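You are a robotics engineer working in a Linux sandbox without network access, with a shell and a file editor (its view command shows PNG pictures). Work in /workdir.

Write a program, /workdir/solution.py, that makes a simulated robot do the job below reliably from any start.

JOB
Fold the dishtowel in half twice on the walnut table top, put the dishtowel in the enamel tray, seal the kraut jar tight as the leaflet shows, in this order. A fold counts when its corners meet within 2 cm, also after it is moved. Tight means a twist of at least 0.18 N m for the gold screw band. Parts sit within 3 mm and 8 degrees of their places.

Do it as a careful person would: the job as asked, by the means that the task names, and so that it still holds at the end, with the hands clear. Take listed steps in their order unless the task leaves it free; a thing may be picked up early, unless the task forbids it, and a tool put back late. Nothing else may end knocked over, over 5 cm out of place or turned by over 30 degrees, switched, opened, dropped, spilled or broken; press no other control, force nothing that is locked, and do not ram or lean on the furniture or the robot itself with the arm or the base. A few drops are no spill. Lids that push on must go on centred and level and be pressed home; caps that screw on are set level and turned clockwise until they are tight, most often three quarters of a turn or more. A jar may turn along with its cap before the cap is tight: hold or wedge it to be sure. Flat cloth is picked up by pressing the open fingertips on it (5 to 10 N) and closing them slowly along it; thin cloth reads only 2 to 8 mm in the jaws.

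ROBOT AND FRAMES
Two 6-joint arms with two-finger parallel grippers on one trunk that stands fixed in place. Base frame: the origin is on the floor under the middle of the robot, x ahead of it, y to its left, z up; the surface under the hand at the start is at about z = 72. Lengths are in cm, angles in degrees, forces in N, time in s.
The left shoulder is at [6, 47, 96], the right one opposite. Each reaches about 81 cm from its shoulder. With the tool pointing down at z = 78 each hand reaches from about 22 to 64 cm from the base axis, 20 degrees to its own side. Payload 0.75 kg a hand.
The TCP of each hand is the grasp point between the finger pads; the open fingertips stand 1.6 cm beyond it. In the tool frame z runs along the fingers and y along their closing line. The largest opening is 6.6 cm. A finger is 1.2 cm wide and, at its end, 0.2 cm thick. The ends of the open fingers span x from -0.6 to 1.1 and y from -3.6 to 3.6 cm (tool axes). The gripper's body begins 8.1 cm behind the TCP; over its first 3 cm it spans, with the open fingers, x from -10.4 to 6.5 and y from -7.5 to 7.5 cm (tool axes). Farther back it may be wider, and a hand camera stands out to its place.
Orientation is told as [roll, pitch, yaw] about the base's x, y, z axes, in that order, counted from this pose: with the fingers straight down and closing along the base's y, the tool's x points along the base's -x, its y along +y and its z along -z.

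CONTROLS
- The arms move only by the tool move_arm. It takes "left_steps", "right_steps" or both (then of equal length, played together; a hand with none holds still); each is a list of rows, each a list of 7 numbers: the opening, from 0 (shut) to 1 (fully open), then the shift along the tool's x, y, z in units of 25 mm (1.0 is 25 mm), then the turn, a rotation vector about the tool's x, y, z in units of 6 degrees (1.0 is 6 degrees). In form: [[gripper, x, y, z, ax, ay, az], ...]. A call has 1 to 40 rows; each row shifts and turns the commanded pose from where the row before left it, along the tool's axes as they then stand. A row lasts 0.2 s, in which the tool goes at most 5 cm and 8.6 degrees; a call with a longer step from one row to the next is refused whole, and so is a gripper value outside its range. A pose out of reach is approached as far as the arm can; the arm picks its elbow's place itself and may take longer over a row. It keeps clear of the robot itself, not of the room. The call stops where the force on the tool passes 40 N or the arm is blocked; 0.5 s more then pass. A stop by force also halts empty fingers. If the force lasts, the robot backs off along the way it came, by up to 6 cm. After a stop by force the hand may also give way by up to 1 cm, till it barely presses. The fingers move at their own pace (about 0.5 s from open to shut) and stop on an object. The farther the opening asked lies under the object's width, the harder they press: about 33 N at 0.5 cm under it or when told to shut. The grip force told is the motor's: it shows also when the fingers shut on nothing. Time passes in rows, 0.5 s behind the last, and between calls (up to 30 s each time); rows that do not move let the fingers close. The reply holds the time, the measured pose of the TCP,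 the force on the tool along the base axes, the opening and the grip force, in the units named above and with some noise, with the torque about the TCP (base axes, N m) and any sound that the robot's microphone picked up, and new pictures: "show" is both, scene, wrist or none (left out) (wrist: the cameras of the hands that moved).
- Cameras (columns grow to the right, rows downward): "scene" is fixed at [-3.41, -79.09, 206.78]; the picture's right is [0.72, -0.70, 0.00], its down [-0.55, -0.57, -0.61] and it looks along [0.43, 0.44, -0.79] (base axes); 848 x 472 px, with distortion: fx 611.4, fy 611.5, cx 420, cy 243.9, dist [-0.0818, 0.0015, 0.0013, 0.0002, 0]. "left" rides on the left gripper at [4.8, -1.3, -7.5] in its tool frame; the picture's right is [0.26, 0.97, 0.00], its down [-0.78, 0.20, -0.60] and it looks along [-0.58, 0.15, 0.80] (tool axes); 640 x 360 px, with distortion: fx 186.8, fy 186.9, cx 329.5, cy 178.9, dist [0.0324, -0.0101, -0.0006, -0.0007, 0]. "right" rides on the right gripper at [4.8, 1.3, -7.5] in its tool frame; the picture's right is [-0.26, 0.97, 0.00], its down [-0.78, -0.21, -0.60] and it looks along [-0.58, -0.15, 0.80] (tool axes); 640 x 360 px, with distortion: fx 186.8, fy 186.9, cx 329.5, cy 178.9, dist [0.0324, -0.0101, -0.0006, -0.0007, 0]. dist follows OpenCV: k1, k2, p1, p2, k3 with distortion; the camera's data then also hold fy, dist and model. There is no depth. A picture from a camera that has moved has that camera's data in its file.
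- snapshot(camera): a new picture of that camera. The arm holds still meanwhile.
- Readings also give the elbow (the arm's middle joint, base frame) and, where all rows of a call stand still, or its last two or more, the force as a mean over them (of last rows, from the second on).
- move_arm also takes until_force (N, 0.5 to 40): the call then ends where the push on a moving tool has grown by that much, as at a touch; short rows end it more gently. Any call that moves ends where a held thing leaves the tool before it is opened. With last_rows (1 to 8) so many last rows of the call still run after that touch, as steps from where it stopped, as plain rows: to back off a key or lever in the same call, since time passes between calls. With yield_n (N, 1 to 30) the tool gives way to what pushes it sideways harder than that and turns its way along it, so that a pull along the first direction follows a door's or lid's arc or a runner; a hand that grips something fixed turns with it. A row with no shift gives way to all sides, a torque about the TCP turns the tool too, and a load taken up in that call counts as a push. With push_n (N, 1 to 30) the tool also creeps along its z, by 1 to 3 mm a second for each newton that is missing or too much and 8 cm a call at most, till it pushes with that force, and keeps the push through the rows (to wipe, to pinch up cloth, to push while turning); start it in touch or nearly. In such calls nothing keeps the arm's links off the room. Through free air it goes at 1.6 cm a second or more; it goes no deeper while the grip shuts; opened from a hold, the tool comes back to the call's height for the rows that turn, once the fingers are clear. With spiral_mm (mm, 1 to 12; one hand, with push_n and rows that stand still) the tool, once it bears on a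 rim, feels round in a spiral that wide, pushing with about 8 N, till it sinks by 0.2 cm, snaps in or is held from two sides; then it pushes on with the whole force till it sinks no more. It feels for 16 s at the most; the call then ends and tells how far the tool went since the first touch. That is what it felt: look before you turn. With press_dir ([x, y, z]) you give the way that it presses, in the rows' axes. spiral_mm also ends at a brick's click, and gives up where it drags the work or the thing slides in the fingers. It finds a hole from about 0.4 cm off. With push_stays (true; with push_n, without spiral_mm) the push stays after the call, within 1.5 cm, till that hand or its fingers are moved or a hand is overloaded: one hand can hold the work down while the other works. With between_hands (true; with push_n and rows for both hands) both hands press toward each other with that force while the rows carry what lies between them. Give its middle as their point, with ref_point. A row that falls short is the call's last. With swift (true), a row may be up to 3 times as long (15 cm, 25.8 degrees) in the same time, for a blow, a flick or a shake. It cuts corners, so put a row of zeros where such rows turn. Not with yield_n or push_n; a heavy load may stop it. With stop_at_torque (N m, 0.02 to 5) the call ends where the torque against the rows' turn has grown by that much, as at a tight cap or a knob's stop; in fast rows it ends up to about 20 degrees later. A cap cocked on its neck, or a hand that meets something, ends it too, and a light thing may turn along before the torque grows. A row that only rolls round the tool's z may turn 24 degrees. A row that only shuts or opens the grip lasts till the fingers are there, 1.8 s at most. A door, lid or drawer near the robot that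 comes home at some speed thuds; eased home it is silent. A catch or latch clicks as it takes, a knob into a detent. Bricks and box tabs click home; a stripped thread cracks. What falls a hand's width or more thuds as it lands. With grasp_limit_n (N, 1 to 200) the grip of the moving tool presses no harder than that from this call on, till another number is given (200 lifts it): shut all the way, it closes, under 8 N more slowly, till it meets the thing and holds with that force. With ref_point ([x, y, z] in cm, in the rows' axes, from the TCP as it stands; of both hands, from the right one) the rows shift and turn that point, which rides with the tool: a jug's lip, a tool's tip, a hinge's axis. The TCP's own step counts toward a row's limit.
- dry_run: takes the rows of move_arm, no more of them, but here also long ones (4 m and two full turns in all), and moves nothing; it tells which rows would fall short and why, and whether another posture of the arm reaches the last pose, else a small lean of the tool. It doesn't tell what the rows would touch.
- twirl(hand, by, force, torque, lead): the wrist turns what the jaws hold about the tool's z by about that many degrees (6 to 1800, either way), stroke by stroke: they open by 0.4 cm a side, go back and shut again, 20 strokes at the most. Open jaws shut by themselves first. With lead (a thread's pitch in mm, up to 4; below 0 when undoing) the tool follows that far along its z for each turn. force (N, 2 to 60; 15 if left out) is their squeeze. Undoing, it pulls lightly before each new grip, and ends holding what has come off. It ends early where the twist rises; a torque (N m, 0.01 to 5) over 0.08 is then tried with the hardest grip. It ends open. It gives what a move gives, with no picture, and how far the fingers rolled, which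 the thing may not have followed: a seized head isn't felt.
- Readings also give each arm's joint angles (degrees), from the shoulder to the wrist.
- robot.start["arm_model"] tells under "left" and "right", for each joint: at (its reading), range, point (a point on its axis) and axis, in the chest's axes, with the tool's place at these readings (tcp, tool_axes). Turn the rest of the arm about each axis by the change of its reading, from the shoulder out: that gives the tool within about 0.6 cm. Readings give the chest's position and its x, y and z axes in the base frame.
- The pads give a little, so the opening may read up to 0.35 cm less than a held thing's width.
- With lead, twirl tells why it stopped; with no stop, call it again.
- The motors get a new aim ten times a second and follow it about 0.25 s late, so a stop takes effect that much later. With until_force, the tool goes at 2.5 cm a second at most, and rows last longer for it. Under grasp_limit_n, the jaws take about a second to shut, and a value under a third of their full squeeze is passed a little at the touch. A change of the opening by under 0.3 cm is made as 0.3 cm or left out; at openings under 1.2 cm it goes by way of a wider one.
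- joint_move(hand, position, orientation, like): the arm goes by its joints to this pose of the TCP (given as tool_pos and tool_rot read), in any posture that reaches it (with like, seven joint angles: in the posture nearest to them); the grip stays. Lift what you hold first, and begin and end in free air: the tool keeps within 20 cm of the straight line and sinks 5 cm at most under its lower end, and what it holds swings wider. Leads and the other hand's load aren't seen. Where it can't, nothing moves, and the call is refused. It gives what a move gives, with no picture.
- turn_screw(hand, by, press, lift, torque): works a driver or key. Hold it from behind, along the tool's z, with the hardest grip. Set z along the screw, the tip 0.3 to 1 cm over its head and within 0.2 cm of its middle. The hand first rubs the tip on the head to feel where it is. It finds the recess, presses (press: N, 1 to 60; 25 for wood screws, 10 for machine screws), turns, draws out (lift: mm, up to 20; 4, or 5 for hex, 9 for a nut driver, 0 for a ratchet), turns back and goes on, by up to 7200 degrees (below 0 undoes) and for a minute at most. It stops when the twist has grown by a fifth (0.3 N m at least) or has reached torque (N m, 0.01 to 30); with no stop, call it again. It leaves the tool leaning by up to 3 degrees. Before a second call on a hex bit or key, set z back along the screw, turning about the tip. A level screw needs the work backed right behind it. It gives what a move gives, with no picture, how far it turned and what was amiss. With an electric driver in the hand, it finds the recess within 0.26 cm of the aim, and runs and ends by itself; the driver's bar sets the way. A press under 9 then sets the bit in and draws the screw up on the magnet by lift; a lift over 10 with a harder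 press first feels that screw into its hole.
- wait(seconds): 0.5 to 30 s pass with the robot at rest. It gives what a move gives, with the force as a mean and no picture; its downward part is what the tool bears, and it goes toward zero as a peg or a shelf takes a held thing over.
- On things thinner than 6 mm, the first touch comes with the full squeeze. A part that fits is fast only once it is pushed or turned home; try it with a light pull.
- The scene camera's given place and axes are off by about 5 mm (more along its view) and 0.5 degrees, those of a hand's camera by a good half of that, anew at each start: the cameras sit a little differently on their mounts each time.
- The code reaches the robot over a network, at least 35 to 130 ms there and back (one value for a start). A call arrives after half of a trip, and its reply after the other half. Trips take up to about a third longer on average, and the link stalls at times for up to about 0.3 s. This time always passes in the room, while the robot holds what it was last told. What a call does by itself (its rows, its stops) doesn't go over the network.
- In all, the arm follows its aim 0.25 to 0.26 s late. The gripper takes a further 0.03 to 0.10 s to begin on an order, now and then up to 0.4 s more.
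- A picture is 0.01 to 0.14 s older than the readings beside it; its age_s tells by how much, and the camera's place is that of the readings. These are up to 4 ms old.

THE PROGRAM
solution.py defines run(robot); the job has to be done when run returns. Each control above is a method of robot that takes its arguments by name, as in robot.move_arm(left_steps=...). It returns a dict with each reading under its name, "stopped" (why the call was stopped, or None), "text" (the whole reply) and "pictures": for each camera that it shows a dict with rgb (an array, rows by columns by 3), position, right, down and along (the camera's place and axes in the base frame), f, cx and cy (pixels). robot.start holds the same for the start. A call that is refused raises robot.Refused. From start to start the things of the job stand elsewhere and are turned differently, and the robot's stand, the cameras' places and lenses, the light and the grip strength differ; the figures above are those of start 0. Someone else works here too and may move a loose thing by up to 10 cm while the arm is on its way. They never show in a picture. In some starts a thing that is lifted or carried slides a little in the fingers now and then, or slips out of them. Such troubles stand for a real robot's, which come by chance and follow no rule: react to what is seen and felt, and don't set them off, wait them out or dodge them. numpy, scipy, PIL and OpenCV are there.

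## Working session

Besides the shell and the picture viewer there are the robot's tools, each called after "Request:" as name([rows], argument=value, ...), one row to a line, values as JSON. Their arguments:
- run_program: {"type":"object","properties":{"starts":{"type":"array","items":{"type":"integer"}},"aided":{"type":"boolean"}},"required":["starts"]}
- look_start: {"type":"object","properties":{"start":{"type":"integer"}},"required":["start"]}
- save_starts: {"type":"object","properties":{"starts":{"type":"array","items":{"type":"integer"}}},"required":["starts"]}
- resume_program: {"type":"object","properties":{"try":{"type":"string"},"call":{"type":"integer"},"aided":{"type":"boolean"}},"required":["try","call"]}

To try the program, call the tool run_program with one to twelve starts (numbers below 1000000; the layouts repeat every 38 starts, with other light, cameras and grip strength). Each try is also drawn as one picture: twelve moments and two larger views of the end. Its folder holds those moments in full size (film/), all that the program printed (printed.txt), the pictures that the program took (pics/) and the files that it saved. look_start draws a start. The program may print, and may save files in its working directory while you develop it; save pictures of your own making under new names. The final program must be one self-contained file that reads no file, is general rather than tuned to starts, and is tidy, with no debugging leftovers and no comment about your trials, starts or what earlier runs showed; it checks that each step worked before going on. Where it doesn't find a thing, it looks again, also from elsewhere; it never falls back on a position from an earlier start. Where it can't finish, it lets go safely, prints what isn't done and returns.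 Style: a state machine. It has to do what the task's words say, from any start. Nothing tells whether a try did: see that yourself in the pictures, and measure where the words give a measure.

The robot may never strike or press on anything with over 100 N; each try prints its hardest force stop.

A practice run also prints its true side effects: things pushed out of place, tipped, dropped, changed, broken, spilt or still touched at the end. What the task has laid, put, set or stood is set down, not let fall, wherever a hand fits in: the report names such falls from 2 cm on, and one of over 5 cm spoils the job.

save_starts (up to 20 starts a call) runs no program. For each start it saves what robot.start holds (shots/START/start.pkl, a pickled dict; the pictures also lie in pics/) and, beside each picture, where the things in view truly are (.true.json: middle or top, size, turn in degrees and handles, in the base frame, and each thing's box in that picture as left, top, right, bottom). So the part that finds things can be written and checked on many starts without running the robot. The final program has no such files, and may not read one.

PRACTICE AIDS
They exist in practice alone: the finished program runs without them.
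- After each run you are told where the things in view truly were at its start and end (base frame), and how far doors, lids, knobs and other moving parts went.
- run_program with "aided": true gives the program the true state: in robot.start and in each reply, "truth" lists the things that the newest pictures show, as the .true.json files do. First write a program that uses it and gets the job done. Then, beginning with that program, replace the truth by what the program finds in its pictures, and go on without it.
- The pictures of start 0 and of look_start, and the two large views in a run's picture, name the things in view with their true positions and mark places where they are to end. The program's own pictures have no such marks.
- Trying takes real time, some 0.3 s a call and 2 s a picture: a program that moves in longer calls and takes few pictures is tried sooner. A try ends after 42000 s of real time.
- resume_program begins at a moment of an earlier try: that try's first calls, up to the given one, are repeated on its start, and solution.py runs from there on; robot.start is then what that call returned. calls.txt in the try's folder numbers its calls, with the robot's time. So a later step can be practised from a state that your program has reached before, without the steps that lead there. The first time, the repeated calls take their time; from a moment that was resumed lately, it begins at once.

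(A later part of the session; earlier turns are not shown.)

```bash
cd /workdir; cat dev/cl2.py dev/cl5.py dev/harness.py
```

```text
def corners(): return np.array(TAP.T['dishtowel']['own_corners'])
def hull4(): return np.array(TAP.T['dishtowel']['corners'])
def cl(tag,rig): log(tag,' '.join(f"{a.name[0]}{a.pose[0].round(1).tolist()} w{a.width}" for a in rig.arms),'|',corners().tolist(),TAP.T['dishtowel']['top_z'])
def spread():
    C=corners(); return np.round([norm(C[i]-C[j]) for i,j in((0,3),(1,2),(0,1),(3,2),(0,2),(1,3))],1)
def flat(v): return np.asarray(v,float)*[1,1,0]
def tip_pose(tip,axes): return tip+UP*max(0.6*axes[2,0],-1.1*axes[2,0])-FINGER*axes[:,2],axes
def body_clear(pose):
    pts=np.array([[6.5,1.5,-6],[6.5,-1.5,-6],[6.5,1.5,-9],[6.5,-1.5,-9]]+[[x,y,z] for x in(-2.6,2.6) for y in(-7.5,7.5) for z in(-8.1,-11)]+[[3,0,-20],[-3,0,-20]])@pose[1].T+pose[0]
    return np.all((pts[:,0]>18.5)|(pts[:,2]>85))
def can(a,pose): return body_clear(pose) and a.reaches(*pose)
def eased(a,tip,axes):
    for lean in sorted(range(-24,46,3),key=abs):
        pose=tip_pose(tip,turn(np.cross(unit(flat(tip-a.shoulder)),UP)*lean)@axes)
        if a.reaches(*pose,3.5): return pose
    log('NO REACH',a.name,tip,a.joints_for(*tip_pose(tip,axes)).round()); return tip_pose(tip,axes)
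def tilt_for(a,pts,hd,least=0):
    for t in range(least,44,3):
        if all(a.reaches(*tip_pose(p,tool_axes(hd,t))) for p in pts): return tool_axes(hd,t)
    raise Trouble(f'no reach {a.name} {pts[0]} {hd}')
def up(p,z): return at_height(p,TABLE+z)
def home(rig,arms,show=None):
    rig.move({a:[raised(a.goal,max(0,84-a.goal[0][2])),(np.array([34,22*np.sign(a.shoulder[1]),93.]),tool_axes(-40*np.sign(a.shoulder[1]),10),JAWS)] for a in arms},speed=18,**({'show':show} if show else {}))
def approach(rig,jobs,w,z=3.):
    side=lambda a:Y*np.sign(a.shoulder[1])*max(0,min(12,np.sign(a.shoulder[1])*(a.goal[0]-jobs[a][0])[1]-6))
    rig.move({a:[(*eased(a,up(p+side(a),min(max(a.goal[0][2]-74,z+3),12)),A),w),eased(a,up(p,z+3),A),tip_pose(up(p,z),A)] for a,(p,A) in jobs.items()},speed=16,still=1)
    rig.settle(list(jobs),.2,2)
def shut(rig,arms,w0,n=4):
    rig.grip(arms,*np.linspace(w0,0,n+1)[1:],0)
    if rig.stopped: rig.grip(arms,0,0)
def pinch(rig,jobs,w0=6.,F=13,base=.2,tries=2):
    way=lambda a,lift=0.,push=0.:(*tip_pose(up(jobs[a][0],base+lift),jobs[a][1]),None,-UP*push)
    approach(rig,jobs,w0); todo=list(jobs)
    for k in range(tries):
        rig.move({a:[way(a),way(a,0,F+5*k)] for a in todo},speed=5,free=False,still=1,may_stop=True); shut(rig,todo,w0)
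        rig.move({a:[way(a),way(a,1.2)] for a in todo},speed=6,free=False,still=1,may_stop=True)
        todo=[a for a in jobs if a.width<.1]
        if not todo: return
        log('missed',[a.name for a in todo]); rig.grip(todo,w0)
    raise Trouble('missed')
def clamp(rig,jobs,w0=6.,z=.75):
    approach(rig,jobs,w0,4.5)
    rig.move({a:[tip_pose(up(p,z),A)] for a,(p,A) in jobs.items()},speed=5,still=1); rig.settle(list(jobs),.15,2)
    rig.move({a:[a.goal] for a in jobs},show='both'); shut(rig,list(jobs),w0,3)
def plough(rig,a,p,d,A,inset=4.5,t=.3,F=9,gap=1.,n=7):
    w0=min(6.5,inset+gap)
    def way(w,z=0.,push=0.):
        th=np.degrees(np.arcsin(min(t/max(w,1e-3),np.sin(np.radians(22)))))
        mid=up(p,z)+d*(inset-w/2*np.cos(np.radians(th)))+UP*w/2*np.sin(np.radians(th))
        return (*tip_pose(mid,turn(np.cross(d,UP)*th)@A),w,-UP*push)
    approach(rig,{a:(p+d*(inset-w0/2),A)},w0); rig.move({a:[way(w0),way(w0,0,F)]},speed=4,free=False,still=1)
    ws=list(np.linspace(w0,0,n+1)[1:])
    for k in range(3):
        rig.move({a:[way(w,0,F) for w in ws]},speed=4,free=False,still=3,may_stop=True)
        if not rig.stopped: break
        ws=[w for w in ws if w<a.width] or [0]
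    rig.move({a:[way(0),way(0,1)]},speed=6,free=False,may_stop=True)
def tip(a): return a.goal[0]+FINGER*a.goal[1][:,2]-UP*max(0.6*a.goal[1][2,0],-1.1*a.goal[1][2,0])
def release(rig,arms,w=3.,h=8,show='both'):
    rig.grip(arms,w/2,w)
    rig.move({a:[raised(a.goal,1.5),raised(a.goal,4),(*eased(a,tip(a)+UP*h,a.goal[1]),JAWS)] for a in arms},speed=10,**({'show':show} if show else {}))
def hang_and_lay(rig,fins,flap,end,yaw=0,roll=15,taut=.4,last=.8,lead=7):
    """fins: arm -> height of the fin above the tips; flap: length from the fold line; end: where the line is laid"""
    L,R=rig.arms; P={a:flat(tip(a)) for a in fins}; A={a:a.goal[1] for a in fins}; mid=(P[L]+P[R])/2; fin=np.mean(list(fins.values())); h=flap+1-fin
    o={a:P[a]-mid+unit(P[a]-mid)*taut+UP*(fin-fins[a]) for a in fins}; dphi=wrap(90+yaw-bearing(P[L]-P[R])); d=-toward(yaw)
    at=lambda a,p,t,r=0:eased(a,p+turn(UP*dphi*t)@o[a],turn(np.cross(UP,d)*r)@turn(UP*dphi*t)@A[a])
    path=[up(end+d*x,z) for x,z in[(-h-lead,h+1.2),(-h-1,h-1.8),(-h+3,h-4.5),(-2,3),(0,last+max(0,max(fins.values())-fin))]]; top=up(mid,h+2)
    rig.move({a:[at(a,up(mid,z),0) for z in(4,h/2,h-1)] for a in fins},speed=9,free=False)
    n=2+int(abs(dphi)/15)
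    rig.move({a:[at(a,top+(path[0]+UP*.8-top)*t*t,min(1,1.2*t),roll*t) for t in np.arange(1,n+1)/n] for a in fins},speed=10,still=3,show='both',free=False); cl('high',rig)
    rig.move({a:[at(a,p,1,roll*r) for p,r in zip(path,(1,1,.8,.4,.3))] for a in fins},speed=8,show='scene',free=False); cl('laid',rig)
def first_fold(rig,kind,E,ex):
    L,R=rig.arms; C=corners(); c=flat(C.mean(0)); v=unit(flat(C[0]-C[1]+C[3]-C[2])); u=np.cross(v,UP)
    if kind=='A':
        jobs={a:(c+v*s*15.1,tilt_for(a,[up(c+v*s*15.1,0)],bearing(u)-90*s)) for a,s in((L,1),(R,-1))}; flap=14.9
    else:
        shift=np.array([min(0,max(E+13,41)-c[0]),np.clip(-4-c[1],-3,3),0])
        if shift[0]<-2:
            jobs={a:(p:=c+v*s*13-u*10.5,tilt_for(a,[up(p,0),up(p+shift,0)],-90*s,6)) for a,s in((L,1),(R,-1))}; approach(rig,jobs,1.5,2)
            rig.move({a:[tip_pose(up(p,.2),A),(*tip_pose(up(p,.2),A),None,-UP*4),(*tip_pose(up(p+shift,.2),A),None,-UP*4),tip_pose(up(p+shift,4),A)] for a,(p,A) in jobs.items()},speed=6,free=False,may_stop=True,show='scene'); cl('dragged',rig); home(rig,rig.arms)
            C=corners(); c=flat(C.mean(0)); v=unit(flat(C[0]-C[1]+C[3]-C[2]))
        u=unit(flat(C[2]+C[3]-C[0]-C[1])); far,near=(L,R) if c[1]>0 else (R,L)
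        jobs={far:(c+u*9.5,tilt_for(far,[up(c+u*9.5,0)],bearing(u))),near:(c-u*9.5,tilt_for(near,[up(c-u*9.5,0)],bearing(u),15))}; flap=20.1
    log('jobs',[(a.name,p,angle(A[:,2],-UP).round()) for a,(p,A) in jobs.items()])
    pinch(rig,jobs); hang_and_lay(rig,{a:3 for a in jobs},flap,np.array([ex,np.clip(-3,c[1]-(2 if kind=='A' else 5),c[1]+(3 if kind=='A' else 5)),0]),lead=7 if kind=='A' else 5)
    release(rig,rig.arms); cl('end1',rig); log(spread())
def strip():
    """open corners left/right (mean of the layers), crease ends left/right"""
    C=corners(); C=C[np.argsort(-C[:,1])]; H=hull4(); H=H[np.argsort(H[:,0])[:2]]; H=H[np.argsort(-H[:,1])]
    return flat(C[:2].mean(0)),flat(C[2:].mean(0)),flat(H[0]),flat(H[1])
def spans(kind):
    C=corners(); pr=((0,1),(3,2)) if kind=='A' else ((0,3),(1,2)); l,r,a,b=strip(); log('spans',[norm(C[i]-C[j]).round(1) for i,j in pr],norm(a-b).round(1),spread()[:4],hull4().tolist())
def second_fold(rig,kind,how,D,ex):
    L,R=rig.arms; W,half=(14.9,20.1) if kind=='A' else (20.1,14.9); l,r,_,_=strip(); v=unit(l-r); u=np.cross(v,UP); hd=bearing(u); edge=(l+r)/2; crease=edge-u*(W-.9); spans(kind)
    far,near=(L,R) if edge[1]>0 else (R,L); side=lambda a:np.sign(a.shoulder[1]); fins={}
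    def pull(a,D,z):
        p=tip(a); rig.move({a:[eased(a,up(p-u*D*t,1.2+(z-1.2)*min(1,1.5*t)),a.goal[1]) for t in(.33,.66,1)]},speed=5,free=False,show='both'); cl('pulled',rig); spans(kind)
    def drop(a):
        rig.move({a:[(at_height(a.goal[0],TABLE+FINGER+2),a.goal[1])]},speed=5,free=False); release(rig,[a],4,7); cl('dropped',rig); spans(kind)
    home(rig,[near] if how=='c' else [far])
    if how=='a':
        p=crease+u*1.0; pinch(rig,{near:(p,tilt_for(near,[up(p,0)],hd,28 if kind=='A' else 21))},4.5,11,.4); pull(near,D,2.6); fins[near]=2.2
    if how=='c':
        plough(rig,far,edge,-u,tilt_for(far,[up(edge,0)],hd-90*side(far),18)); pull(far,-2,4.5); drop(far); home(rig,[far])
    if how in 'bc':
        p=crease+u*1.2; pinch(rig,{near:(p,tilt_for(near,[up(p,0)],hd-90*side(near),6))},4.5,4,.3); pull(near,D if how=='b' else 1,5); drop(near)
    l,r,a,b=strip(); edge=(l+r)/2; mid=(a+b)/2; u=unit(edge-mid); hd=bearing(u); fins[far]=max(half-norm(l-r)/2,1.5); jobs={}
    if how=='a': p=flat(tip(near)); u=unit(edge-p); hd=bearing(u)
    else:
        p=(crease-u*(D if how=='b' else 1)); p=mid+u*((p-mid)@u+2); jobs[near]=p,tilt_for(near,[up(p,0)],hd,30 if kind=='A' else 21); fins[near]=max(half-norm(a-b)/2,1.5)
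    q=p+u*(11.2 if kind=='A' else 15.5); jobs[far]=q,tilt_for(far,[up(q,0)],hd); log('clamp',p,q,fins.values())
    clamp(rig,jobs); cl('clamped',rig); spans(kind)
    hang_and_lay(rig,fins,half,np.array([ex,-2.,0]),taut=.3,last=1.2,lead=6)
    release(rig,rig.arms,3.5); cl('end2',rig); log(spread(),hull4().tolist())
def closeups(rig,h,a):
    c=corners().mean(0); out=bearing(c-hull4().mean(0))
    for dist,steep,hd in((15,10,out+180),(14,55,out+180),(14,55,out+120),(14,55,out+240)):
        try: h.look_at(a,c,dist,steep,hd)
        except Trouble as e: log(e)
def transfer(rig,h,how):
    R=rig.right; H=hull4(); c=flat(corners().mean(0)); k=norm(flat(H)-c).argmax(); tray=h.scene.boxes['tray']; t=flat(tray.middle); ax=tray.axes[:,0]
    o=flat(H[k]); nb=flat(H[(k+1)%4]),flat(H[(k-1)%4]); short,long=sorted(nb,key=lambda p:norm(p-o))
    if how=='mid':
        m=(o+short)/2; d=unit(o-long); p=m-d*1.8; hd=bearing(d)+90; hd+=180*(abs(wrap(hd-60))>90); A=tilt_for(R,[up(p,0)],hd,3)
        pinch(rig,{R:(p,A)},6.4,6,.3); cl('taken',rig); hh=18.; dphi=wrap(bearing(-ax)-bearing(d)); B=turn(UP*dphi)@A; end=t-ax*8
        path=[up(end+ax*x,z) for x,z in[(hh+5,hh+3.5),(hh,hh),(hh-4,hh-3.5),(2,4),(0,2)]]
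        rig.move({R:[eased(R,up(p-d*x,z),A) for x,z in((1,6),(6,14),(10,hh+4))]},speed=8,free=False,show='both',still=2); cl('up',rig); p=tip(R)
        rig.move({R:[eased(R,p+(path[0]-p)*s,turn(UP*dphi*s)@A) for s in(.25,.5,.75,1)]},speed=10,free=False,still=3,show='both'); cl('over',rig)
        rig.move({R:[eased(R,q,B) for q in path]},speed=8,free=False,show='both')
    else:
        d=unit(o-c); p=o-d*2.5; hd=bearing(d)+90; s=np.sign(np.cross(d,o-long)[2]); sense=min((1,-1),key=lambda g:abs(wrap(bearing(turn(UP*-s*37)@ax*g)+90)))
        e=turn(UP*-s*37)@ax*sense; end=t+e*10; dphi=wrap(bearing(e)-bearing(d))%360 if abs(wrap(bearing(e)-bearing(d)))>100 else wrap(bearing(e)-bearing(d))
        hd=min((hd,hd+180),key=lambda x:abs(wrap(x+dphi/2-30))); A=tilt_for(R,[up(p,0)],hd); pinch(rig,{R:(p,A)},6.,6,.3); cl('taken',rig)
        pre=end-e*30; way=[(p+(pre-p)*s,min(s*1.3,1),4) for s in(.25,.5,.75,1)]+[(end-e*x,1,z) for x,z in((24,5.5),(12,6),(3,4),(0,2))]; log('drag',d,e,dphi,pre,end)
        rig.move({R:[eased(R,up(q,z),turn(UP*dphi*s)@A) for q,s,z in way[:4]]},speed=8,free=False,show='both'); cl('pre',rig)
        rig.move({R:[eased(R,up(q,z),turn(UP*dphi*s)@A) for q,s,z in way[4:]]},speed=8,free=False,show='both')
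    release(rig,[R],4,12); cl('end3',rig); log(spread(),hull4().tolist())
DIAG=53.4
def cframe(m,k): return np.array([m,np.cross(k,m),k]).T
def fold_one(rig,E):
    L,R=rig.arms; C=corners(); c=flat(C.mean(0)); v=unit(flat(C[0]-C[1]+C[3]-C[2])); u=np.cross(v,UP)
    jobs={a:(c+v*s*15.1,tilt_for(a,[up(c+v*s*15.1,0)],bearing(u)-90*s)) for a,s in((L,1),(R,-1))}
    pinch(rig,jobs); hang_and_lay(rig,{a:3 for a in jobs},14.9,np.array([max(31,E+3.5),min(c[1],-3) if c[1]>-8 else c[1],0]),lead=7)
    release(rig,rig.arms,show=None); cl('end1',rig); log(spread())
def drape(rig,a,K,d,s,end,h,incl,lead,roll0,last=1.,eta=.78,pre=False):
    """K: tool axes in the cloth frame (m, ., k); d: drag direction; s: side of the open edge; poses of hang and lay"""
    w=np.cross(UP,d)*s; sa,ca=np.sin(np.radians(DIAG)),np.cos(np.radians(DIAG))
    def at(x,z,psi,f,inc):
        g=-np.cos(np.radians(psi))*UP-np.sin(np.radians(psi))*d; si,ci=np.sin(np.radians(90-inc)),np.cos(np.radians(90-inc))
        m=ci*g+si*w; k=si*g-ci*w; low=unit(-UP+m*m[2]); k=turn(np.cross(k,low)/max(norm(np.cross(k,low)),1e-6)*angle(k,low)*f)@k
        A=cframe(m,k)@K
        return eased(a,up(end+d*x,z),A)
    hang=at(-h-lead,h+2.5,roll0,0,incl); B=90-DIAG
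    way=[at(-h-lead*.7,h-.5,roll0,0,incl),at(-h+4.5-lead*.3,h-5.5,roll0*.7,0,incl),at(-10,10.5,20,0,incl),at(-4,5,40,.35,(incl+B)/2),at(-1,2.3,70,.65,B),at(0,last,90,eta,B)]
    return hang,way
def hanging(rig,a,d,s,tag):
    w=np.cross(UP,d)*s; C=corners()-tip(a); log(tag,'HANG',' '.join(f"c{i}(w{C[i]@w:+.1f},d{C[i]@d:+.1f},z{C[i][2]:+.1f})" for i in(0,3,1,2)),'max',spread().max())
def set_e(d,s): TAP.e=turn(UP*s*(90-DIAG))@-d; TAP.s=s
def frame2(): return TAP.e,np.cross(UP,TAP.e)*TAP.s*-1 if False else -np.cross(UP,TAP.e)*TAP.s
def watch(rig,h,spot):
    L=rig.left
    pose=h.viewpoint(L,spot,30,70,bearing(spot-L.shoulder)); h.travel(L,pose,JAWS)
def o_fold(rig,h,inset,t0,cycles,end,dd):
    L,R=rig.arms; l,r,_,_=strip(); v=unit(l-r); u=np.cross(v,UP); p=(l+r)/2-u*(14.4-inset); A0=tool_axes(bearing(u),t0)
    home(rig,[L]); pinch(rig,{R:(p,A0)},6.3,12,.4); log('O width',R.width,hull4().tolist()); K=cframe(u,-UP).T@A0; d=toward(dd); s=1; hh=23.; inc0=cycles[0][0]
    def lifted(z,x,y,inc): inc=np.radians(inc); return eased(R,up(p+u*x+v*y,z),cframe(u*np.cos(inc)-UP*np.sin(inc),-UP*np.cos(inc)-u*np.sin(inc))@K)
    rig.move({R:[lifted(4,0,0,min(8,inc0)),lifted(10,1,0,min(30,inc0)),lifted(17,3,-1,inc0),lifted(26,3,-4,inc0)]},speed=7,free=False,still=2,show='scene'); hanging(rig,R,-Y,1,'lifted')
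    rig.move({L:[(np.array([30,20,99.]),tool_axes(-55,25))]},speed=18)
    for k,(inc,lead,roll0,shake) in enumerate(cycles):
        hang,way=drape(rig,R,K,d,s,end,hh,inc,lead,roll0)
        if k: rig.move({R:way[::-1][1:]},speed=12,free=False)
        rig.move({R:[hang]},speed=10,free=False,still=2)
        if shake: rig.play({R:[[0]+(R.command[1].T@UP*z/2.5).tolist()+[0,0,0] for z in(3.5,-3.5,3.5,-3.5,0,0)]})
        rig.move({R:[hang],L:[L.goal]},free=False,still=2,show='both' if k<2 else 'scene'); hanging(rig,R,d,s,f'cycle {k} {cycles[k]}')
        rig.move({R:way},speed=8,free=False,show='scene'); set_e(d,s); rel('laid')
    release(rig,[R],3,9); rel('released'); log(hull4().tolist())
def c_carry(rig,h,end,dd,depth):
    R=rig.right; e,n=frame2(); H=hull4()*[1,1,0]; c=flat(corners().mean(0)); o=H[norm(H-c).argmax()]; g=unit(c-o); d=toward(dd); hh=23.
    scoop(rig,R,o,g,bearing(g)-90 if abs(wrap(bearing(g)-90))<60 else bearing(g)+90,24,depth); log('C width',R.width); rel('taken')
    A=R.goal[1]; V=swing(A[:,2],-UP)@A; T=turn(UP*wrap(bearing(-d)-bearing(g))); p=flat(tip(R)); at=lambda x,z,r:eased(R,up(end+d*x,z),turn(np.cross(-d,UP)*r)@T@V)
    rig.move({R:[eased(R,up(p+g*x,z),turn(np.cross(g,UP)*r)@V) for x,z,r in((1,4,20),(9,12,15),(17,22,15))]+[at(-hh-2,hh+2.5,25)]},speed=10,free=False,still=3,show='scene'); hanging(rig,R,d,1,'C')
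    rig.move({R:[at(-hh-1.4,hh-.5,25),at(-hh+4,hh-5.5,15),at(-10,10.5,10),at(-4,5,20),at(-1,2.3,30),at(0,1,33)]},speed=8,free=False); set_e(d,1); rel('C laid')
    release(rig,[R],3,9); rel('C released')
def corner_carry(rig,h,inset,F):
    R=rig.right; e,n=frame2(); C=corners(); c=flat(C.mean(0)); p=c-n*inset-e*1.8; hd=bearing(e)
    pinch(rig,{R:(p,tilt_for(R,[up(p,0)],hd))},6.3,F,.6); A=R.goal[1]; log('corner width',R.width); rel('pinched')
    rig.move({R:[eased(R,up(p-(e+n)*1.5,7),A)]},speed=6,free=False,still=1,show='both'); rel('up7')
    rig.move({R:[eased(R,up(p,2.5),A),eased(R,up(p+(e+n)*.7,.7),A)]},speed=6,free=False); release(rig,[R],6,9); rel('down')

def scoop(rig,a,p,d,hd,rho=30,depth=1.2,w0=6.2):
    A0=tilt_for(a,[up(p,0)],hd,0); A=turn(np.cross(d,UP)*rho)@A0; c=turn(np.cross(d,UP)*rho)@d
    way=lambda x,w,z=0:(*tip_pose(up(p+d*x,.3+z)+c*w/2,A),w)
    rig.move({a:[(*tip_pose(up(p,6),turn(np.cross(d,UP)*rho*.6)@A0),w0),way(-1.5,w0,1.5)]},speed=16,still=1); rig.settle([a],.2,2)
    rig.move({a:[way(-1.5,w0),way(depth,w0)]},speed=4,free=False,still=1,show='wrist',may_stop=True)
    rig.move({a:[way(depth,w) for w in np.linspace(w0,0,7)[1:]]},speed=2,free=False,still=3,may_stop=True)
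    if rig.stopped: rig.grip([a],0,0)


# ================================================================ DEV HARNESS
import os, pickle, time, traceback
np.set_printoptions(precision=2, suppress=True, linewidth=200)
START = int(os.getcwd().split("start")[-1].split("_")[0]) if "start" in os.getcwd() else -1
LOGF = open('log.txt', 'w') if START >= 0 else None
NAMES=dict(weight='stoneware pickle weight',gasket='orange jar gasket',lid='white airlock lid',band='gold screw band',bung='black rubber bung',chamber='clear airlock chamber',bell='green airlock bell',cap='red airlock cap',jar='kraut jar',board='airlock parts board',tray='enamel tray',towel='dishtowel',leaflet='kraut jar leaflet',table='walnut table top')
class Tap:
    def __init__(s, r): s.r = r; s.start = r.start; s.Refused = r.Refused; s.log = [('start', {}, r.start, None)]; s.last = r.start; s.T = {}; s.rig = None; s.up(r.start); s.kept = []
    def up(s, r):
        for t in r.get('truth') or []: s.T[t['name']] = t
    def __getattr__(s, n):
        def f(**k):
            r = getattr(s.r, n)(**k); s.up(r)
            s.log.append((n, k, r, [(a.aim.copy(), a.goal, a.band.copy()) for a in s.rig.arms] if s.rig else None))
            if 'time_s' in r: s.last = r
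            if r.get('stopped'): log('   STOP', r['stopped'][:150])
            for key in r:
                if 'out of reach' in key: log('   SHORT', key[:10], str(r[key])[:200])
                if any(w in key for w in ('sound', 'heard', 'click', 'microphone')): log('   SOUND', key, r[key])
            return r
        return f
TAP = None
def log(*a):
    if LOGF: print(f"[{len(TAP.log)-1} t{TAP.last['time_s']:.0f}]" if TAP else '', *a, file=LOGF, flush=True)
def describe(b):
    t = TAP.T.get(NAMES.get(b.name))
    return f"{b.name} {b.middle.round(1)} lean {b.lean:.0f} m{b.merit:.2f}" + (f" err {b.middle - t['centre']} T{t['tilt']}" if t else '')
def true_offset(n):
    t, j = TAP.T.get(NAMES[n]), TAP.T.get('kraut jar')
    return t and j and f"{np.subtract(t['centre'], j['centre'])[:2]} z{t['foot_top_z'][0] - 72:.1f} T{t['tilt']}"
def keep(sealer, views, base):
    h = sealer.handler
    TAP.kept.append((len(TAP.log) - 1, sealer.part, base.name, [(v.arm.name, v.eye.copy()) for v in views], {n: (b.foot, b.axis) for n, b in h.scene.bodies.items()}, h.load and (h.held().foot, h.held().axis)))
def cached_calibration(rig, force=False):
    f = f'/workdir/dev/cal/{START}.v2'
    if os.path.exists(f) and not force:
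        cal, features, tray = pickle.load(open(f, 'rb')); views = []
        for a, c in zip(rig.arms, cal): a.offsets, a.sag, a.mount, a.white = c
    else:
        views = survey(rig); features = calibrate(rig.arms, views)
        for a in rig.arms: balance_white(a, views)
        s = Scene(); s.add_tray(views); tray = s.boxes['tray']; tray = tray.middle, tray.half * 2, tray.axes
        pickle.dump(([(a.offsets, a.sag, a.mount, a.white) for a in rig.arms], features, tray), open(f, 'wb'))
    pickle.dump([(a.offsets, a.sag, a.mount) for a in rig.arms], open('cal.pkl', 'wb'))
    for a in rig.arms: a.goal = a.pose
    scene = Scene(); scene.boxes |= find_leaflet(features); scene.boxes['tray'] = Box(*tray)
    return scene, views
def run(robot):
    global TAP
    TAP = Tap(robot)
    try: experiment(TAP)
    except Exception: log(traceback.format_exc()); print(traceback.format_exc()[-300:])
    finally: pickle.dump(TAP.log, open('log.pkl', 'wb')); pickle.dump(TAP.kept, open('kept.pkl', 'wb'))
def new_rig(tap):
    tap.rig = Rig(tap); return tap.rig
```

```bash
cd /workdir; cat dev/cl3.py dev/cl4.py dev/x11.py dev/z1.py mk.sh
```

```text
def frame2():
    """along (toward the corners), across (toward the open side) of the packet"""
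    return TAP.e, -np.cross(UP,TAP.e)
def rel(tag):
    e,n=frame2(); C=corners(); m=(C[1]+C[2])/2
    log(tag,'REL',' '.join(f"c{i}({(C[i]-m)@e:+.1f},{(C[i]-m)@n:+.1f})" for i in(0,3,1,2)),'max',spread().max(),'z',(C[[0,3,1,2],2]-72).round(1).tolist(),'top',TAP.T['dishtowel']['top_z'])
def fold2(rig,how,bias,D,ex,ey):
    L,R=rig.arms; l,r,_,_=strip(); v=unit(l-r); u=np.cross(v,UP); hd=bearing(u); edge=(l+r)/2+v*bias; crease=edge-u*14.4; spans('A')
    def pull(arms,D,z,lean=0):
        P={a:tip(a) for a in arms}; A={a:a.goal[1] for a in arms}
        rig.move({a:[eased(a,up(P[a]-u*D*t,1.2+(z-1.2)*min(1,1.5*t)) if a is L else P[a]-u*D*t,turn(np.cross(u,UP)*lean*t)@A[a]) for t in(.33,.66,1)] for a in arms},speed=5,free=False,show='both'); cl('pulled',rig); spans('A')
    if how=='H3':
        p=crease+u*2.3; q=p+u*10.9; jobs={L:(p,tilt_for(L,[up(p,0)],hd,31)),R:(q,tilt_for(R,[up(q,0)],hd))}
        way=lambda a,lift=0.,push=0.:(*tip_pose(up(jobs[a][0],.4+lift),jobs[a][1]),None,-UP*push)
        approach(rig,jobs,6.3); rig.grip([R],4.2); rig.move({a:[way(a),way(a,0,12)] for a in jobs},speed=5,free=False,still=1,may_stop=True)
        for k in range(2):
            rig.play({a:[[w*f/JAWS]+[0]*6 for f in((.75,.5,.25,0,0) if k==0 else (0,0))] for a,w in((L,6.3),(R,4.2))})
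            if not rig.stopped: break
        L.opening=R.opening=0; rig.move({a:[way(a),way(a,.7)] for a in jobs},speed=6,free=False,still=1,may_stop=True); cl('pinched',rig); spans('A')
        rig.grip([R],2.5,5.5); pull([L,R],D,2.8); q=flat(tip(R)); rig.move({L:[raised(L.goal,-1)],R:[tip_pose(up(q,.6),R.goal[1])]},speed=5,still=1,free=False,show='both'); shut(rig,[R],5.5,3); fins={L:3.1,R:3.3}
    else:
        home(rig,[R])
        if how=='H1':
            p=crease+u*2.3; pinch(rig,{L:(p,tilt_for(L,[up(p,0)],hd,28))},6.3,12,.4); cl('pinched',rig); spans('A'); pull([L],D,3.5,9)
            q=flat(tip(L))+u*10.8; fins={L:3.1,R:3.6}
        else:
            p=crease+u*1.2; pinch(rig,{L:(p,tilt_for(L,[up(p,0)],hd-90,6))},4.5,4,.3); pull([L],D,5,33); q=flat(tip(L))+u*11.6; fins={L:.3,R:3.}
        A=eased(R,up(q,.6),tool_axes(hd))[1]; z=.6+3*abs(A[2,1]); log('far lean',angle(A[:,2],-UP).round())
        rig.move({R:[eased(R,up(q-v*14,9),A),eased(R,up(q-v*7,4.8),A),tip_pose(up(q,4.5),A)]},speed=16,still=1); rig.settle([R],.2,2)
        rig.move({R:[tip_pose(up(q,z),A)]},speed=5,still=1); rig.settle([R],.15,2); rig.move({a:[a.goal] for a in rig.arms},show='both'); shut(rig,[R],JAWS,3)
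    cl('clamped',rig); spans('A')
    hang_and_lay(rig,fins,20.1,np.array([ex,ey,0]),taut=.25,last=1.2,lead=4)
    release(rig,rig.arms,3); cl('end2',rig); TAP.e=X; rel('folded'); log(hull4().tolist())
def drag(rig,a,p,vec,floor,F=3.):
    e,n=frame2(); hd=bearing(e)+90; A=tool_axes(hd); A=eased(a,up(p+vec*(vec@unit(flat(p-a.shoulder))>0),floor),A)[1]
    at=lambda q,z,f=0:(*tip_pose(up(q,floor+z),A),0,-UP*f)
    rig.move({a:[(*eased(a,up(p,max(tip(a)[2]-72,5)),A),0),at(p,2.2)]},speed=14,still=1); rig.settle([a],.12,2)
    rig.move({a:[at(p,.45),at(p,.45,F)]},speed=4,free=False,still=1,may_stop=True); p0=a.pose[0]; f0=a.force
    rig.move({a:[at(p+vec,.45,F)]},speed=2.5,free=False,still=1,may_stop=True); p1=a.pose[0]; f1=a.force
    rig.move({a:[at(p+vec,.45),at(p+vec,1.2),at(p+vec,4)]},speed=5,free=False,show='wrist',may_stop=True)
    log('drag',f"want({vec@e:+.1f},{vec@n:+.1f}) went({(p1-p0)@e:+.1f},{(p1-p0)@n:+.1f}) z{(p0-at(p,0)[0])[2]:.2f} F",f0,f1)
def correct(rig,a,floor,F,rounds=4):
    e,n=frame2(); rad=.8*e+.6*n
    for k in range(rounds):
        C=corners()*[1,1,0]; m=(C[1]+C[2])/2; e0,e3=m+.3*rad-C[0],m-.3*rad-C[3]; out=C[0]-C[3]
        if spread().max()>7: return
        if norm(e0)>.8 and out@e>1.: drag(rig,a,C[0]-e*min(out@e/2-.1,.9)-n*1.8,e0,floor,F); rel('c0')
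        elif norm(e0)>.8 and out@n>1.5: drag(rig,a,C[0]-n*min(out@n/2-.1,.9)-e*1.5,e0,floor,F); rel('c0n')
        elif norm(e3)>.6: drag(rig,a,C[3]-e*1.5-n*2,e3,floor,F); rel('c3')
        else: return
def views2(rig,h,a):
    c=corners().mean(0); e,n=frame2(); out=bearing(e+n)
    for dist,steep,hd in((15,5,out+180),(14,45,out+180)):
        try: h.look_at(a,c-(e+n)*1.5,dist,steep,hd)
        except Trouble as ex: log(ex)
def scoop(rig,a,p,d,hd,rho=30,depth=1.2,w0=6.2):
    A=turn(np.cross(d,UP)*rho)@tilt_for(a,[up(p,0)],hd,0); c=turn(np.cross(d,UP)*rho)@d
    way=lambda x,w,z=0:(*tip_pose(up(p+d*x,.3+z)+c*w/2,A),w)
    rig.move({a:[way(-2,w0,9),way(-2,w0,2)]},speed=16,still=1); rig.settle([a],.2,2)
    rig.move({a:[way(-2,w0),way(depth,w0)]},speed=4,free=False,still=1,show='wrist',may_stop=True)
    rig.move({a:[way(depth,w) for w in np.linspace(w0,0,7)[1:]]},speed=2,free=False,still=3,may_stop=True)
    if rig.stopped: rig.grip([a],0,0)
def carry(rig,h,how):
    R=rig.right; e,n=frame2(); H=hull4()*[1,1,0]; c=flat(corners().mean(0)); tray=h.scene.boxes['tray']; TAP.tray=tray.middle; t=flat(tray.middle); ax=tray.axes[:,0]*np.sign(tray.axes[0,0])
    back=H[np.argsort(H@e)[:2]]; o=back[np.argmin(back@n)]; m=back.mean(0); d=e
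    if how=='scoop': scoop(rig,R,m,e,bearing(e)+90); L=17.5
    if how=='pinch': p=m+e*1.9; pinch(rig,{R:(p,tilt_for(R,[up(p,0)],bearing(e)+90,3))},6.5,5,.3); L=17
    if how=='corner': d=unit(c-o); p=o+d*2; pinch(rig,{R:(p,tilt_for(R,[up(p,0)],bearing(d)+90,3))},6.5,5,.3); L=22
    cl('taken',rig); rel('taken'); dphi=wrap(bearing(ax)-bearing(e)); T=turn(UP*dphi); p=flat(tip(R)); A=R.goal[1]; d2=T@d
    end=t-d2*(L/2-(1 if how!='corner' else 1.5)); B=T@A; V=T@swing(A[:,2],-UP)@A
    rig.move({R:[eased(R,up(p+d*x,z),turn(turn_of(T.T@V@A.T)*s)@A) for x,z,s in((.5,5,.2),(4,12,.6),(9,L+4.5,1))]},speed=8,free=False,show='both',still=1); cl('up',rig); p=tip(R)
    path=[up(end+d2*x,z) for x,z in[(L+2.5,L+4.5),(L+1,L+.5),(L-3.5,L-3),(2,4),(0,2.2)]]
    rig.move({R:[eased(R,p+(path[0]-p)*s,turn(UP*dphi*s)@T.T@V) for s in(.25,.5,.75,1)]},speed=10,free=False,still=4,show='both'); cl('over',rig)
    rig.move({R:[eased(R,q,turn(np.cross(d2,UP)*r)@V) for q,r in zip(path,(0,5,15,15,15))]},speed=8,free=False,show='both')
    release(rig,[R],3.5,9); TAP.e=ax; cl('end3',rig); rel('tray'); log('in tray',((hull4()-t)@tray.axes)[:,:2].round(1).tolist())
def fold2g(rig,how,off,ex,ey):
    L,R=rig.arms; l,r,a,b=strip(); v=unit(l-r); u=np.cross(v,UP); hd=bearing(u); edge=(l+r)/2; crease=edge-u*14.3
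    p=crease+u*2.3+v*off[0]; q=crease+u*13.1+v*off[1]; jobs={L:(p,tilt_for(L,[up(p,0)],hd,29+int(angle(tilt_for(R,[up(q,.4)],hd)[:,2],-UP)))),R:(q,tilt_for(R,[up(q,.4)],hd))}; log('far tilt',angle(jobs[R][1][:,2],-UP).round(),q)
    way=lambda a,z,push=0.:(*tip_pose(up(jobs[a][0],z),jobs[a][1]),None,-UP*push)
    approach(rig,jobs,6.3); C0=corners()
    def drawn(tag): log(tag,L.width,R.width,'in',((C0-corners())@v*[1,-1,-1,1]).round(1).tolist(),'u',((corners()-C0)@u).round(1).tolist())
    rig.move({a:[way(a,.4),way(a,.4,13)] for a in jobs},speed=5,free=False,still=1,may_stop=True); shut(rig,list(jobs),6.3); drawn('shut')
    rig.move({a:[way(a,.4),way(a,3.4)] for a in jobs},speed=6,free=False,still=1,may_stop=True); drawn('lifted'); fins={L:3.1,R:3.1}
    for k in range(3):
        if .31<R.width<.5 and (k or how=='G0'): break
        rig.move({L:[way(L,1.8)],R:[way(R,1.3)]},speed=5,free=False); rig.grip([R],3,5.5 if k==0 else 4.5,show='wrist')
        rig.move({R:[way(R,.4),way(R,.4,2)]},speed=4,free=False); shut(rig,[R],5.2 if k==0 else 4.5,3); fins[R]=4.
        rig.move({L:[way(L,3.8)],R:[way(R,3)]},speed=5,free=False,still=1); drawn('again')
    cl('clamped',rig)
    hang_and_lay(rig,fins,20.1+off[0],np.array([ex,ey,0]),taut=.25,last=1.2,lead=2.5)
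    release(rig,rig.arms,3); cl('end2',rig); TAP.e=X; rel('folded'); log(hull4().tolist())
def peek(rig,a,hds=(90,120),floor=0.):
    c=flat(corners().mean(0)); e,n=frame2()
    for hd in hds:
        hd+=bearing(e); A=tool_axes(hd,28); pose=eased(a,up(c+toward(hd)*2.5,2.8+floor),A)
        rig.move({a:[(*raised(pose,1.5 if hd==hds[0] else 0),JAWS)]},speed=14,still=1,show='wrist')
def slide(rig,a,p,vec,floor,F,w):
    e,n=frame2(); A=eased(a,up(p+vec*(vec@unit(flat(p-a.shoulder))>0),floor),tool_axes(bearing(e)+(0 if w else 90)))[1]
    if w and abs(A[2,1])>.02: A=tilt_for(a,[up(p,floor),up(p+vec,floor)],bearing(e))
    at=lambda q,z,f=0:(*tip_pose(up(q,floor+z),A),w,-UP*f)
    rig.move({a:[(*eased(a,up(p,floor+5),A),w),at(p,2.2)]},speed=14,still=1); rig.settle([a],.15,1); C0=corners()
    rig.move({a:[at(p,.5),at(p,.5,F)]},speed=4,free=False,still=1,may_stop=True); p0=a.pose[0]; f0=a.force[2]
    rig.move({a:[at(p+vec,.5,F)]},speed=3,free=False,still=1,may_stop=True); p1=a.pose[0]; f1=a.force[2]; C1=corners()
    rig.move({a:[at(p+vec,.5),at(p+vec,1.4),at(p+vec,4)]},speed=5,free=False,may_stop=True); C2=corners()
    f=lambda d:f"({d@e:+.1f},{d@n:+.1f})"
    log('slide',f"want{f(vec)} went{f(p1-p0)} z{(p0-at(p,0)[0])[2]:.1f},{(p1-at(p,0)[0])[2]:.1f} F{f0:.0f},{f1:.0f} c3down{f(C1[3]-C0[3])} moved",' '.join(f"c{i}{f(C2[i]-C0[i])}" for i in(3,0,1,2)))
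def align(rig,a,floor,how,F,rounds=5):
    e,n=frame2()
    for k in range(rounds):
        C=corners()*[1,1,0]; m=(C[1]+C[2])/2; pair=C[0]-C[3]; w=6. if how=='two' else 0
        if norm(C[1]-C[2])>4 or norm(pair)>5: return
        if how=='under' and k==0 and pair@e>1.2: v=m+.5*e-C[0]; p=C[0]-e*min(pair@e/2-.1,.9)-n*3
        else:
            v=m-unit(pair)*min(norm(pair)/2,.7)-C[3]
            if norm(v)<.4: return
            p=C[3]-e*(1.6 if v@e>-.4 else 11)-n*(5.2 if w else 6.5 if (k==0 and floor==0) or v@n<-.4 else 2.5)
        slide(rig,a,p,v,floor,F,w); rel('now'); peek(rig,a,(105,),floor*6)
def carry2(rig,h,how):
    R=rig.right; e,n=frame2(); H=hull4()*[1,1,0]; c=flat(corners().mean(0)); tray=h.scene.boxes['tray']; TAP.tray=tray.middle; t=flat(tray.middle); ax=tray.axes[:,0]*np.sign(tray.axes[0,0])
    back=H[np.argsort(H@e)[:2]]; o=back[np.argmin(back@n)]; m=back.mean(0); d=e; log('hull',hull4().tolist(),TAP.T['dishtowel']['top_z'])
    if how=='mid': scoop(rig,R,m,e,bearing(e)+90); L=17.5; rho=30
    if how=='deep': scoop(rig,R,m,e,bearing(e)+90,42,2.4); L=17; rho=42
    if how=='C': d=unit(c-o); scoop(rig,R,o,d,bearing(d)+90,35,2.2); L=21.5; rho=35
    log('width',R.width); rel('taken'); dphi=wrap(bearing(ax)-bearing(e)); T=turn(UP*dphi); p=flat(tip(R)); A=R.goal[1]; d2=T@d
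    end=t-d2*(L/2-1); V=T@swing(A[:,2],-UP)@A
    rig.move({R:[eased(R,up(p+d*x,z),turn(turn_of(T.T@V@A.T)*s)@A) for x,z,s in((.5,5,.2),(4,12,.6),(9,L+4.5,1))]},speed=8,free=False,show='both',still=1); cl('up',rig); p=tip(R)
    path=[up(end+d2*x,z) for x,z in[(L+3,L+4.5),(L+2,L+.5),(L-2.5,L-3),(2,4),(0,2.)]]
    rig.move({R:[eased(R,p+(path[0]-p)*s,turn(UP*dphi*s)@T.T@V) for s in(.25,.5,.75,1)]},speed=10,free=False,still=4,show='scene'); cl('over',rig)
    rig.move({R:[eased(R,q,turn(np.cross(d2,UP)*r)@V) for q,r in zip(path,(0,5,15,25,28))]},speed=8,free=False); TAP.e=ax; rel('down')
    release(rig,[R],3.5,9); cl('end3',rig); rel('tray'); log('in tray',((hull4()-t)@tray.axes)[:,:2].round(1).tolist())
cyA=[(37,2,25,0),(37,2,25,1),(25,2,25,0),(37,0,25,0)]; cyB=[(22,2,25,0),(22,2,25,1),(37,2,25,0),(52,2,25,0)]; cyC=[(48,2,25,1),(48,2,25,0),(37,2,25,1),(37,2,25,0)]
PLAN={3:(2.3,28,cyA,'C',2.2),4:(1.3,25,cyA,'K',2.6),5:(2.3,28,cyB,'K',2.6),6:(1.3,25,cyB,'C',1.2),13:(.8,22,cyA,'C',2.2),14:(2.3,28,cyC,'K',5),0:(1.3,30,cyC,'C',1.2),7:(.8,22,cyC,'K',2.6),
      8:(3.5,30,cyA,'C',2.2),11:(1.6,28,cyC,'C',1.7),2:(1.6,28,cyA,'K',5),15:(2.3,30,cyA,'C',1.7)}
def experiment(tap):
    rig=new_rig(tap); scene,_=cached_calibration(rig); h=Handler(rig,scene); L,R=rig.arms; rig.call('snapshot',camera='scene')
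    inset,t0,cycles,tr,par=PLAN[START]; E=tap.T[NAMES['table']]['top'][0]-34.5; log(PLAN[START],E)
    fold_one(rig,E); end=np.array([max(33,E+4.5),-14 if E<29 else -17,0.])
    o_fold(rig,h,inset,t0,cycles,end,-135)
    if tr=='C': c_carry(rig,h,end,-135,par)
    else: corner_carry(rig,h,par,12)
    h.look_at(R,up(corners().mean(0)-(TAP.e+frame2()[1])*5,0),20,15,60)
PUSH,TORQUE={0:(12,.3),3:(16,.3),6:(16,.5),4:(20,.4)}.get(START,(16,.35))
def dump_towel(rig,h,views):
    R=rig.right; c,A,k=find_rectangle(views,'towel',(30,40),72.2,((15,-40),(75,35))); h.scene.near_edge=c[0]-17
    p=at_height(c+[-2,-14,0],TABLE+.2+FINGER); B=tool_axes(90,0); tray=h.scene.boxes['tray'].middle
    h.travel(R,(p+UP*3,B),6)
    for k in range(3):
        rig.move({R:[(p,B,6),(p,B,None,-UP*10)]},speed=5,free=False,still=1); rig.grip([R],4,2,0,0); rig.move({R:[(p+UP*3,B)]},speed=6,free=False,may_stop=True)
        if R.width>.1: break
    q=np.array([min(tray[0],50),tray[1]-6,84]); rig.move({R:[(p+[0,-8,8],B),(q,B),(q+[0,-8,-2],B)]},free=False,may_stop=True); rig.grip([R],JAWS); rig.move({R:[(np.array([36,-30,95.]),tool_axes(60,20))]})
def start_job(tap):
    rig=new_rig(tap); scene,views=cached_calibration(rig); h=Handler(rig,scene); L,R=rig.arms
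    rig.move({R:[(np.array([34,-24,96.]),tool_axes(45,10))]})
    views=h.overview()
    for n in ['jar']+PARTS: log(describe(scene.bodies[n]) if scene.search(n,views) else 'MISSING '+n)
    scene.add_board(views); log('board',scene.boxes['board'].middle,tap.T.get(NAMES['board'],{}).get('centre'))
    return rig,scene,h,views
def experiment(tap):
    rig,scene,h,views=start_job(tap); L,R=rig.arms
    views=views+[h.look_at(R,np.array([45,-8,72.]),32,10,60)]
    dump_towel(rig,h,views)
    for k in range(4):
        try: h.move_jar(); break
        except Trouble as e:
            log('TROUBLE',e); h.release('jar')
    s=Sealer(h); s.measure_stack(s.look_down())
    for n in PARTS:
        log('=====',n)
        for k in range(3):
            try: s.fit(n); break
            except Trouble as e:
                log('TROUBLE',e)
                if h.load:
                    if L.width>.3: raise
                    h.load=None; scene.search(n,h.overview())
        else: return
#!/bin/sh
# usage: mk.sh DEVFILE...
cd /workdir; (cat src/[a-y]_*.py; cat dev/harness.py; for f in "$@"; do cat dev/$f.py; done) > solution.py; python -c "import solution"
```

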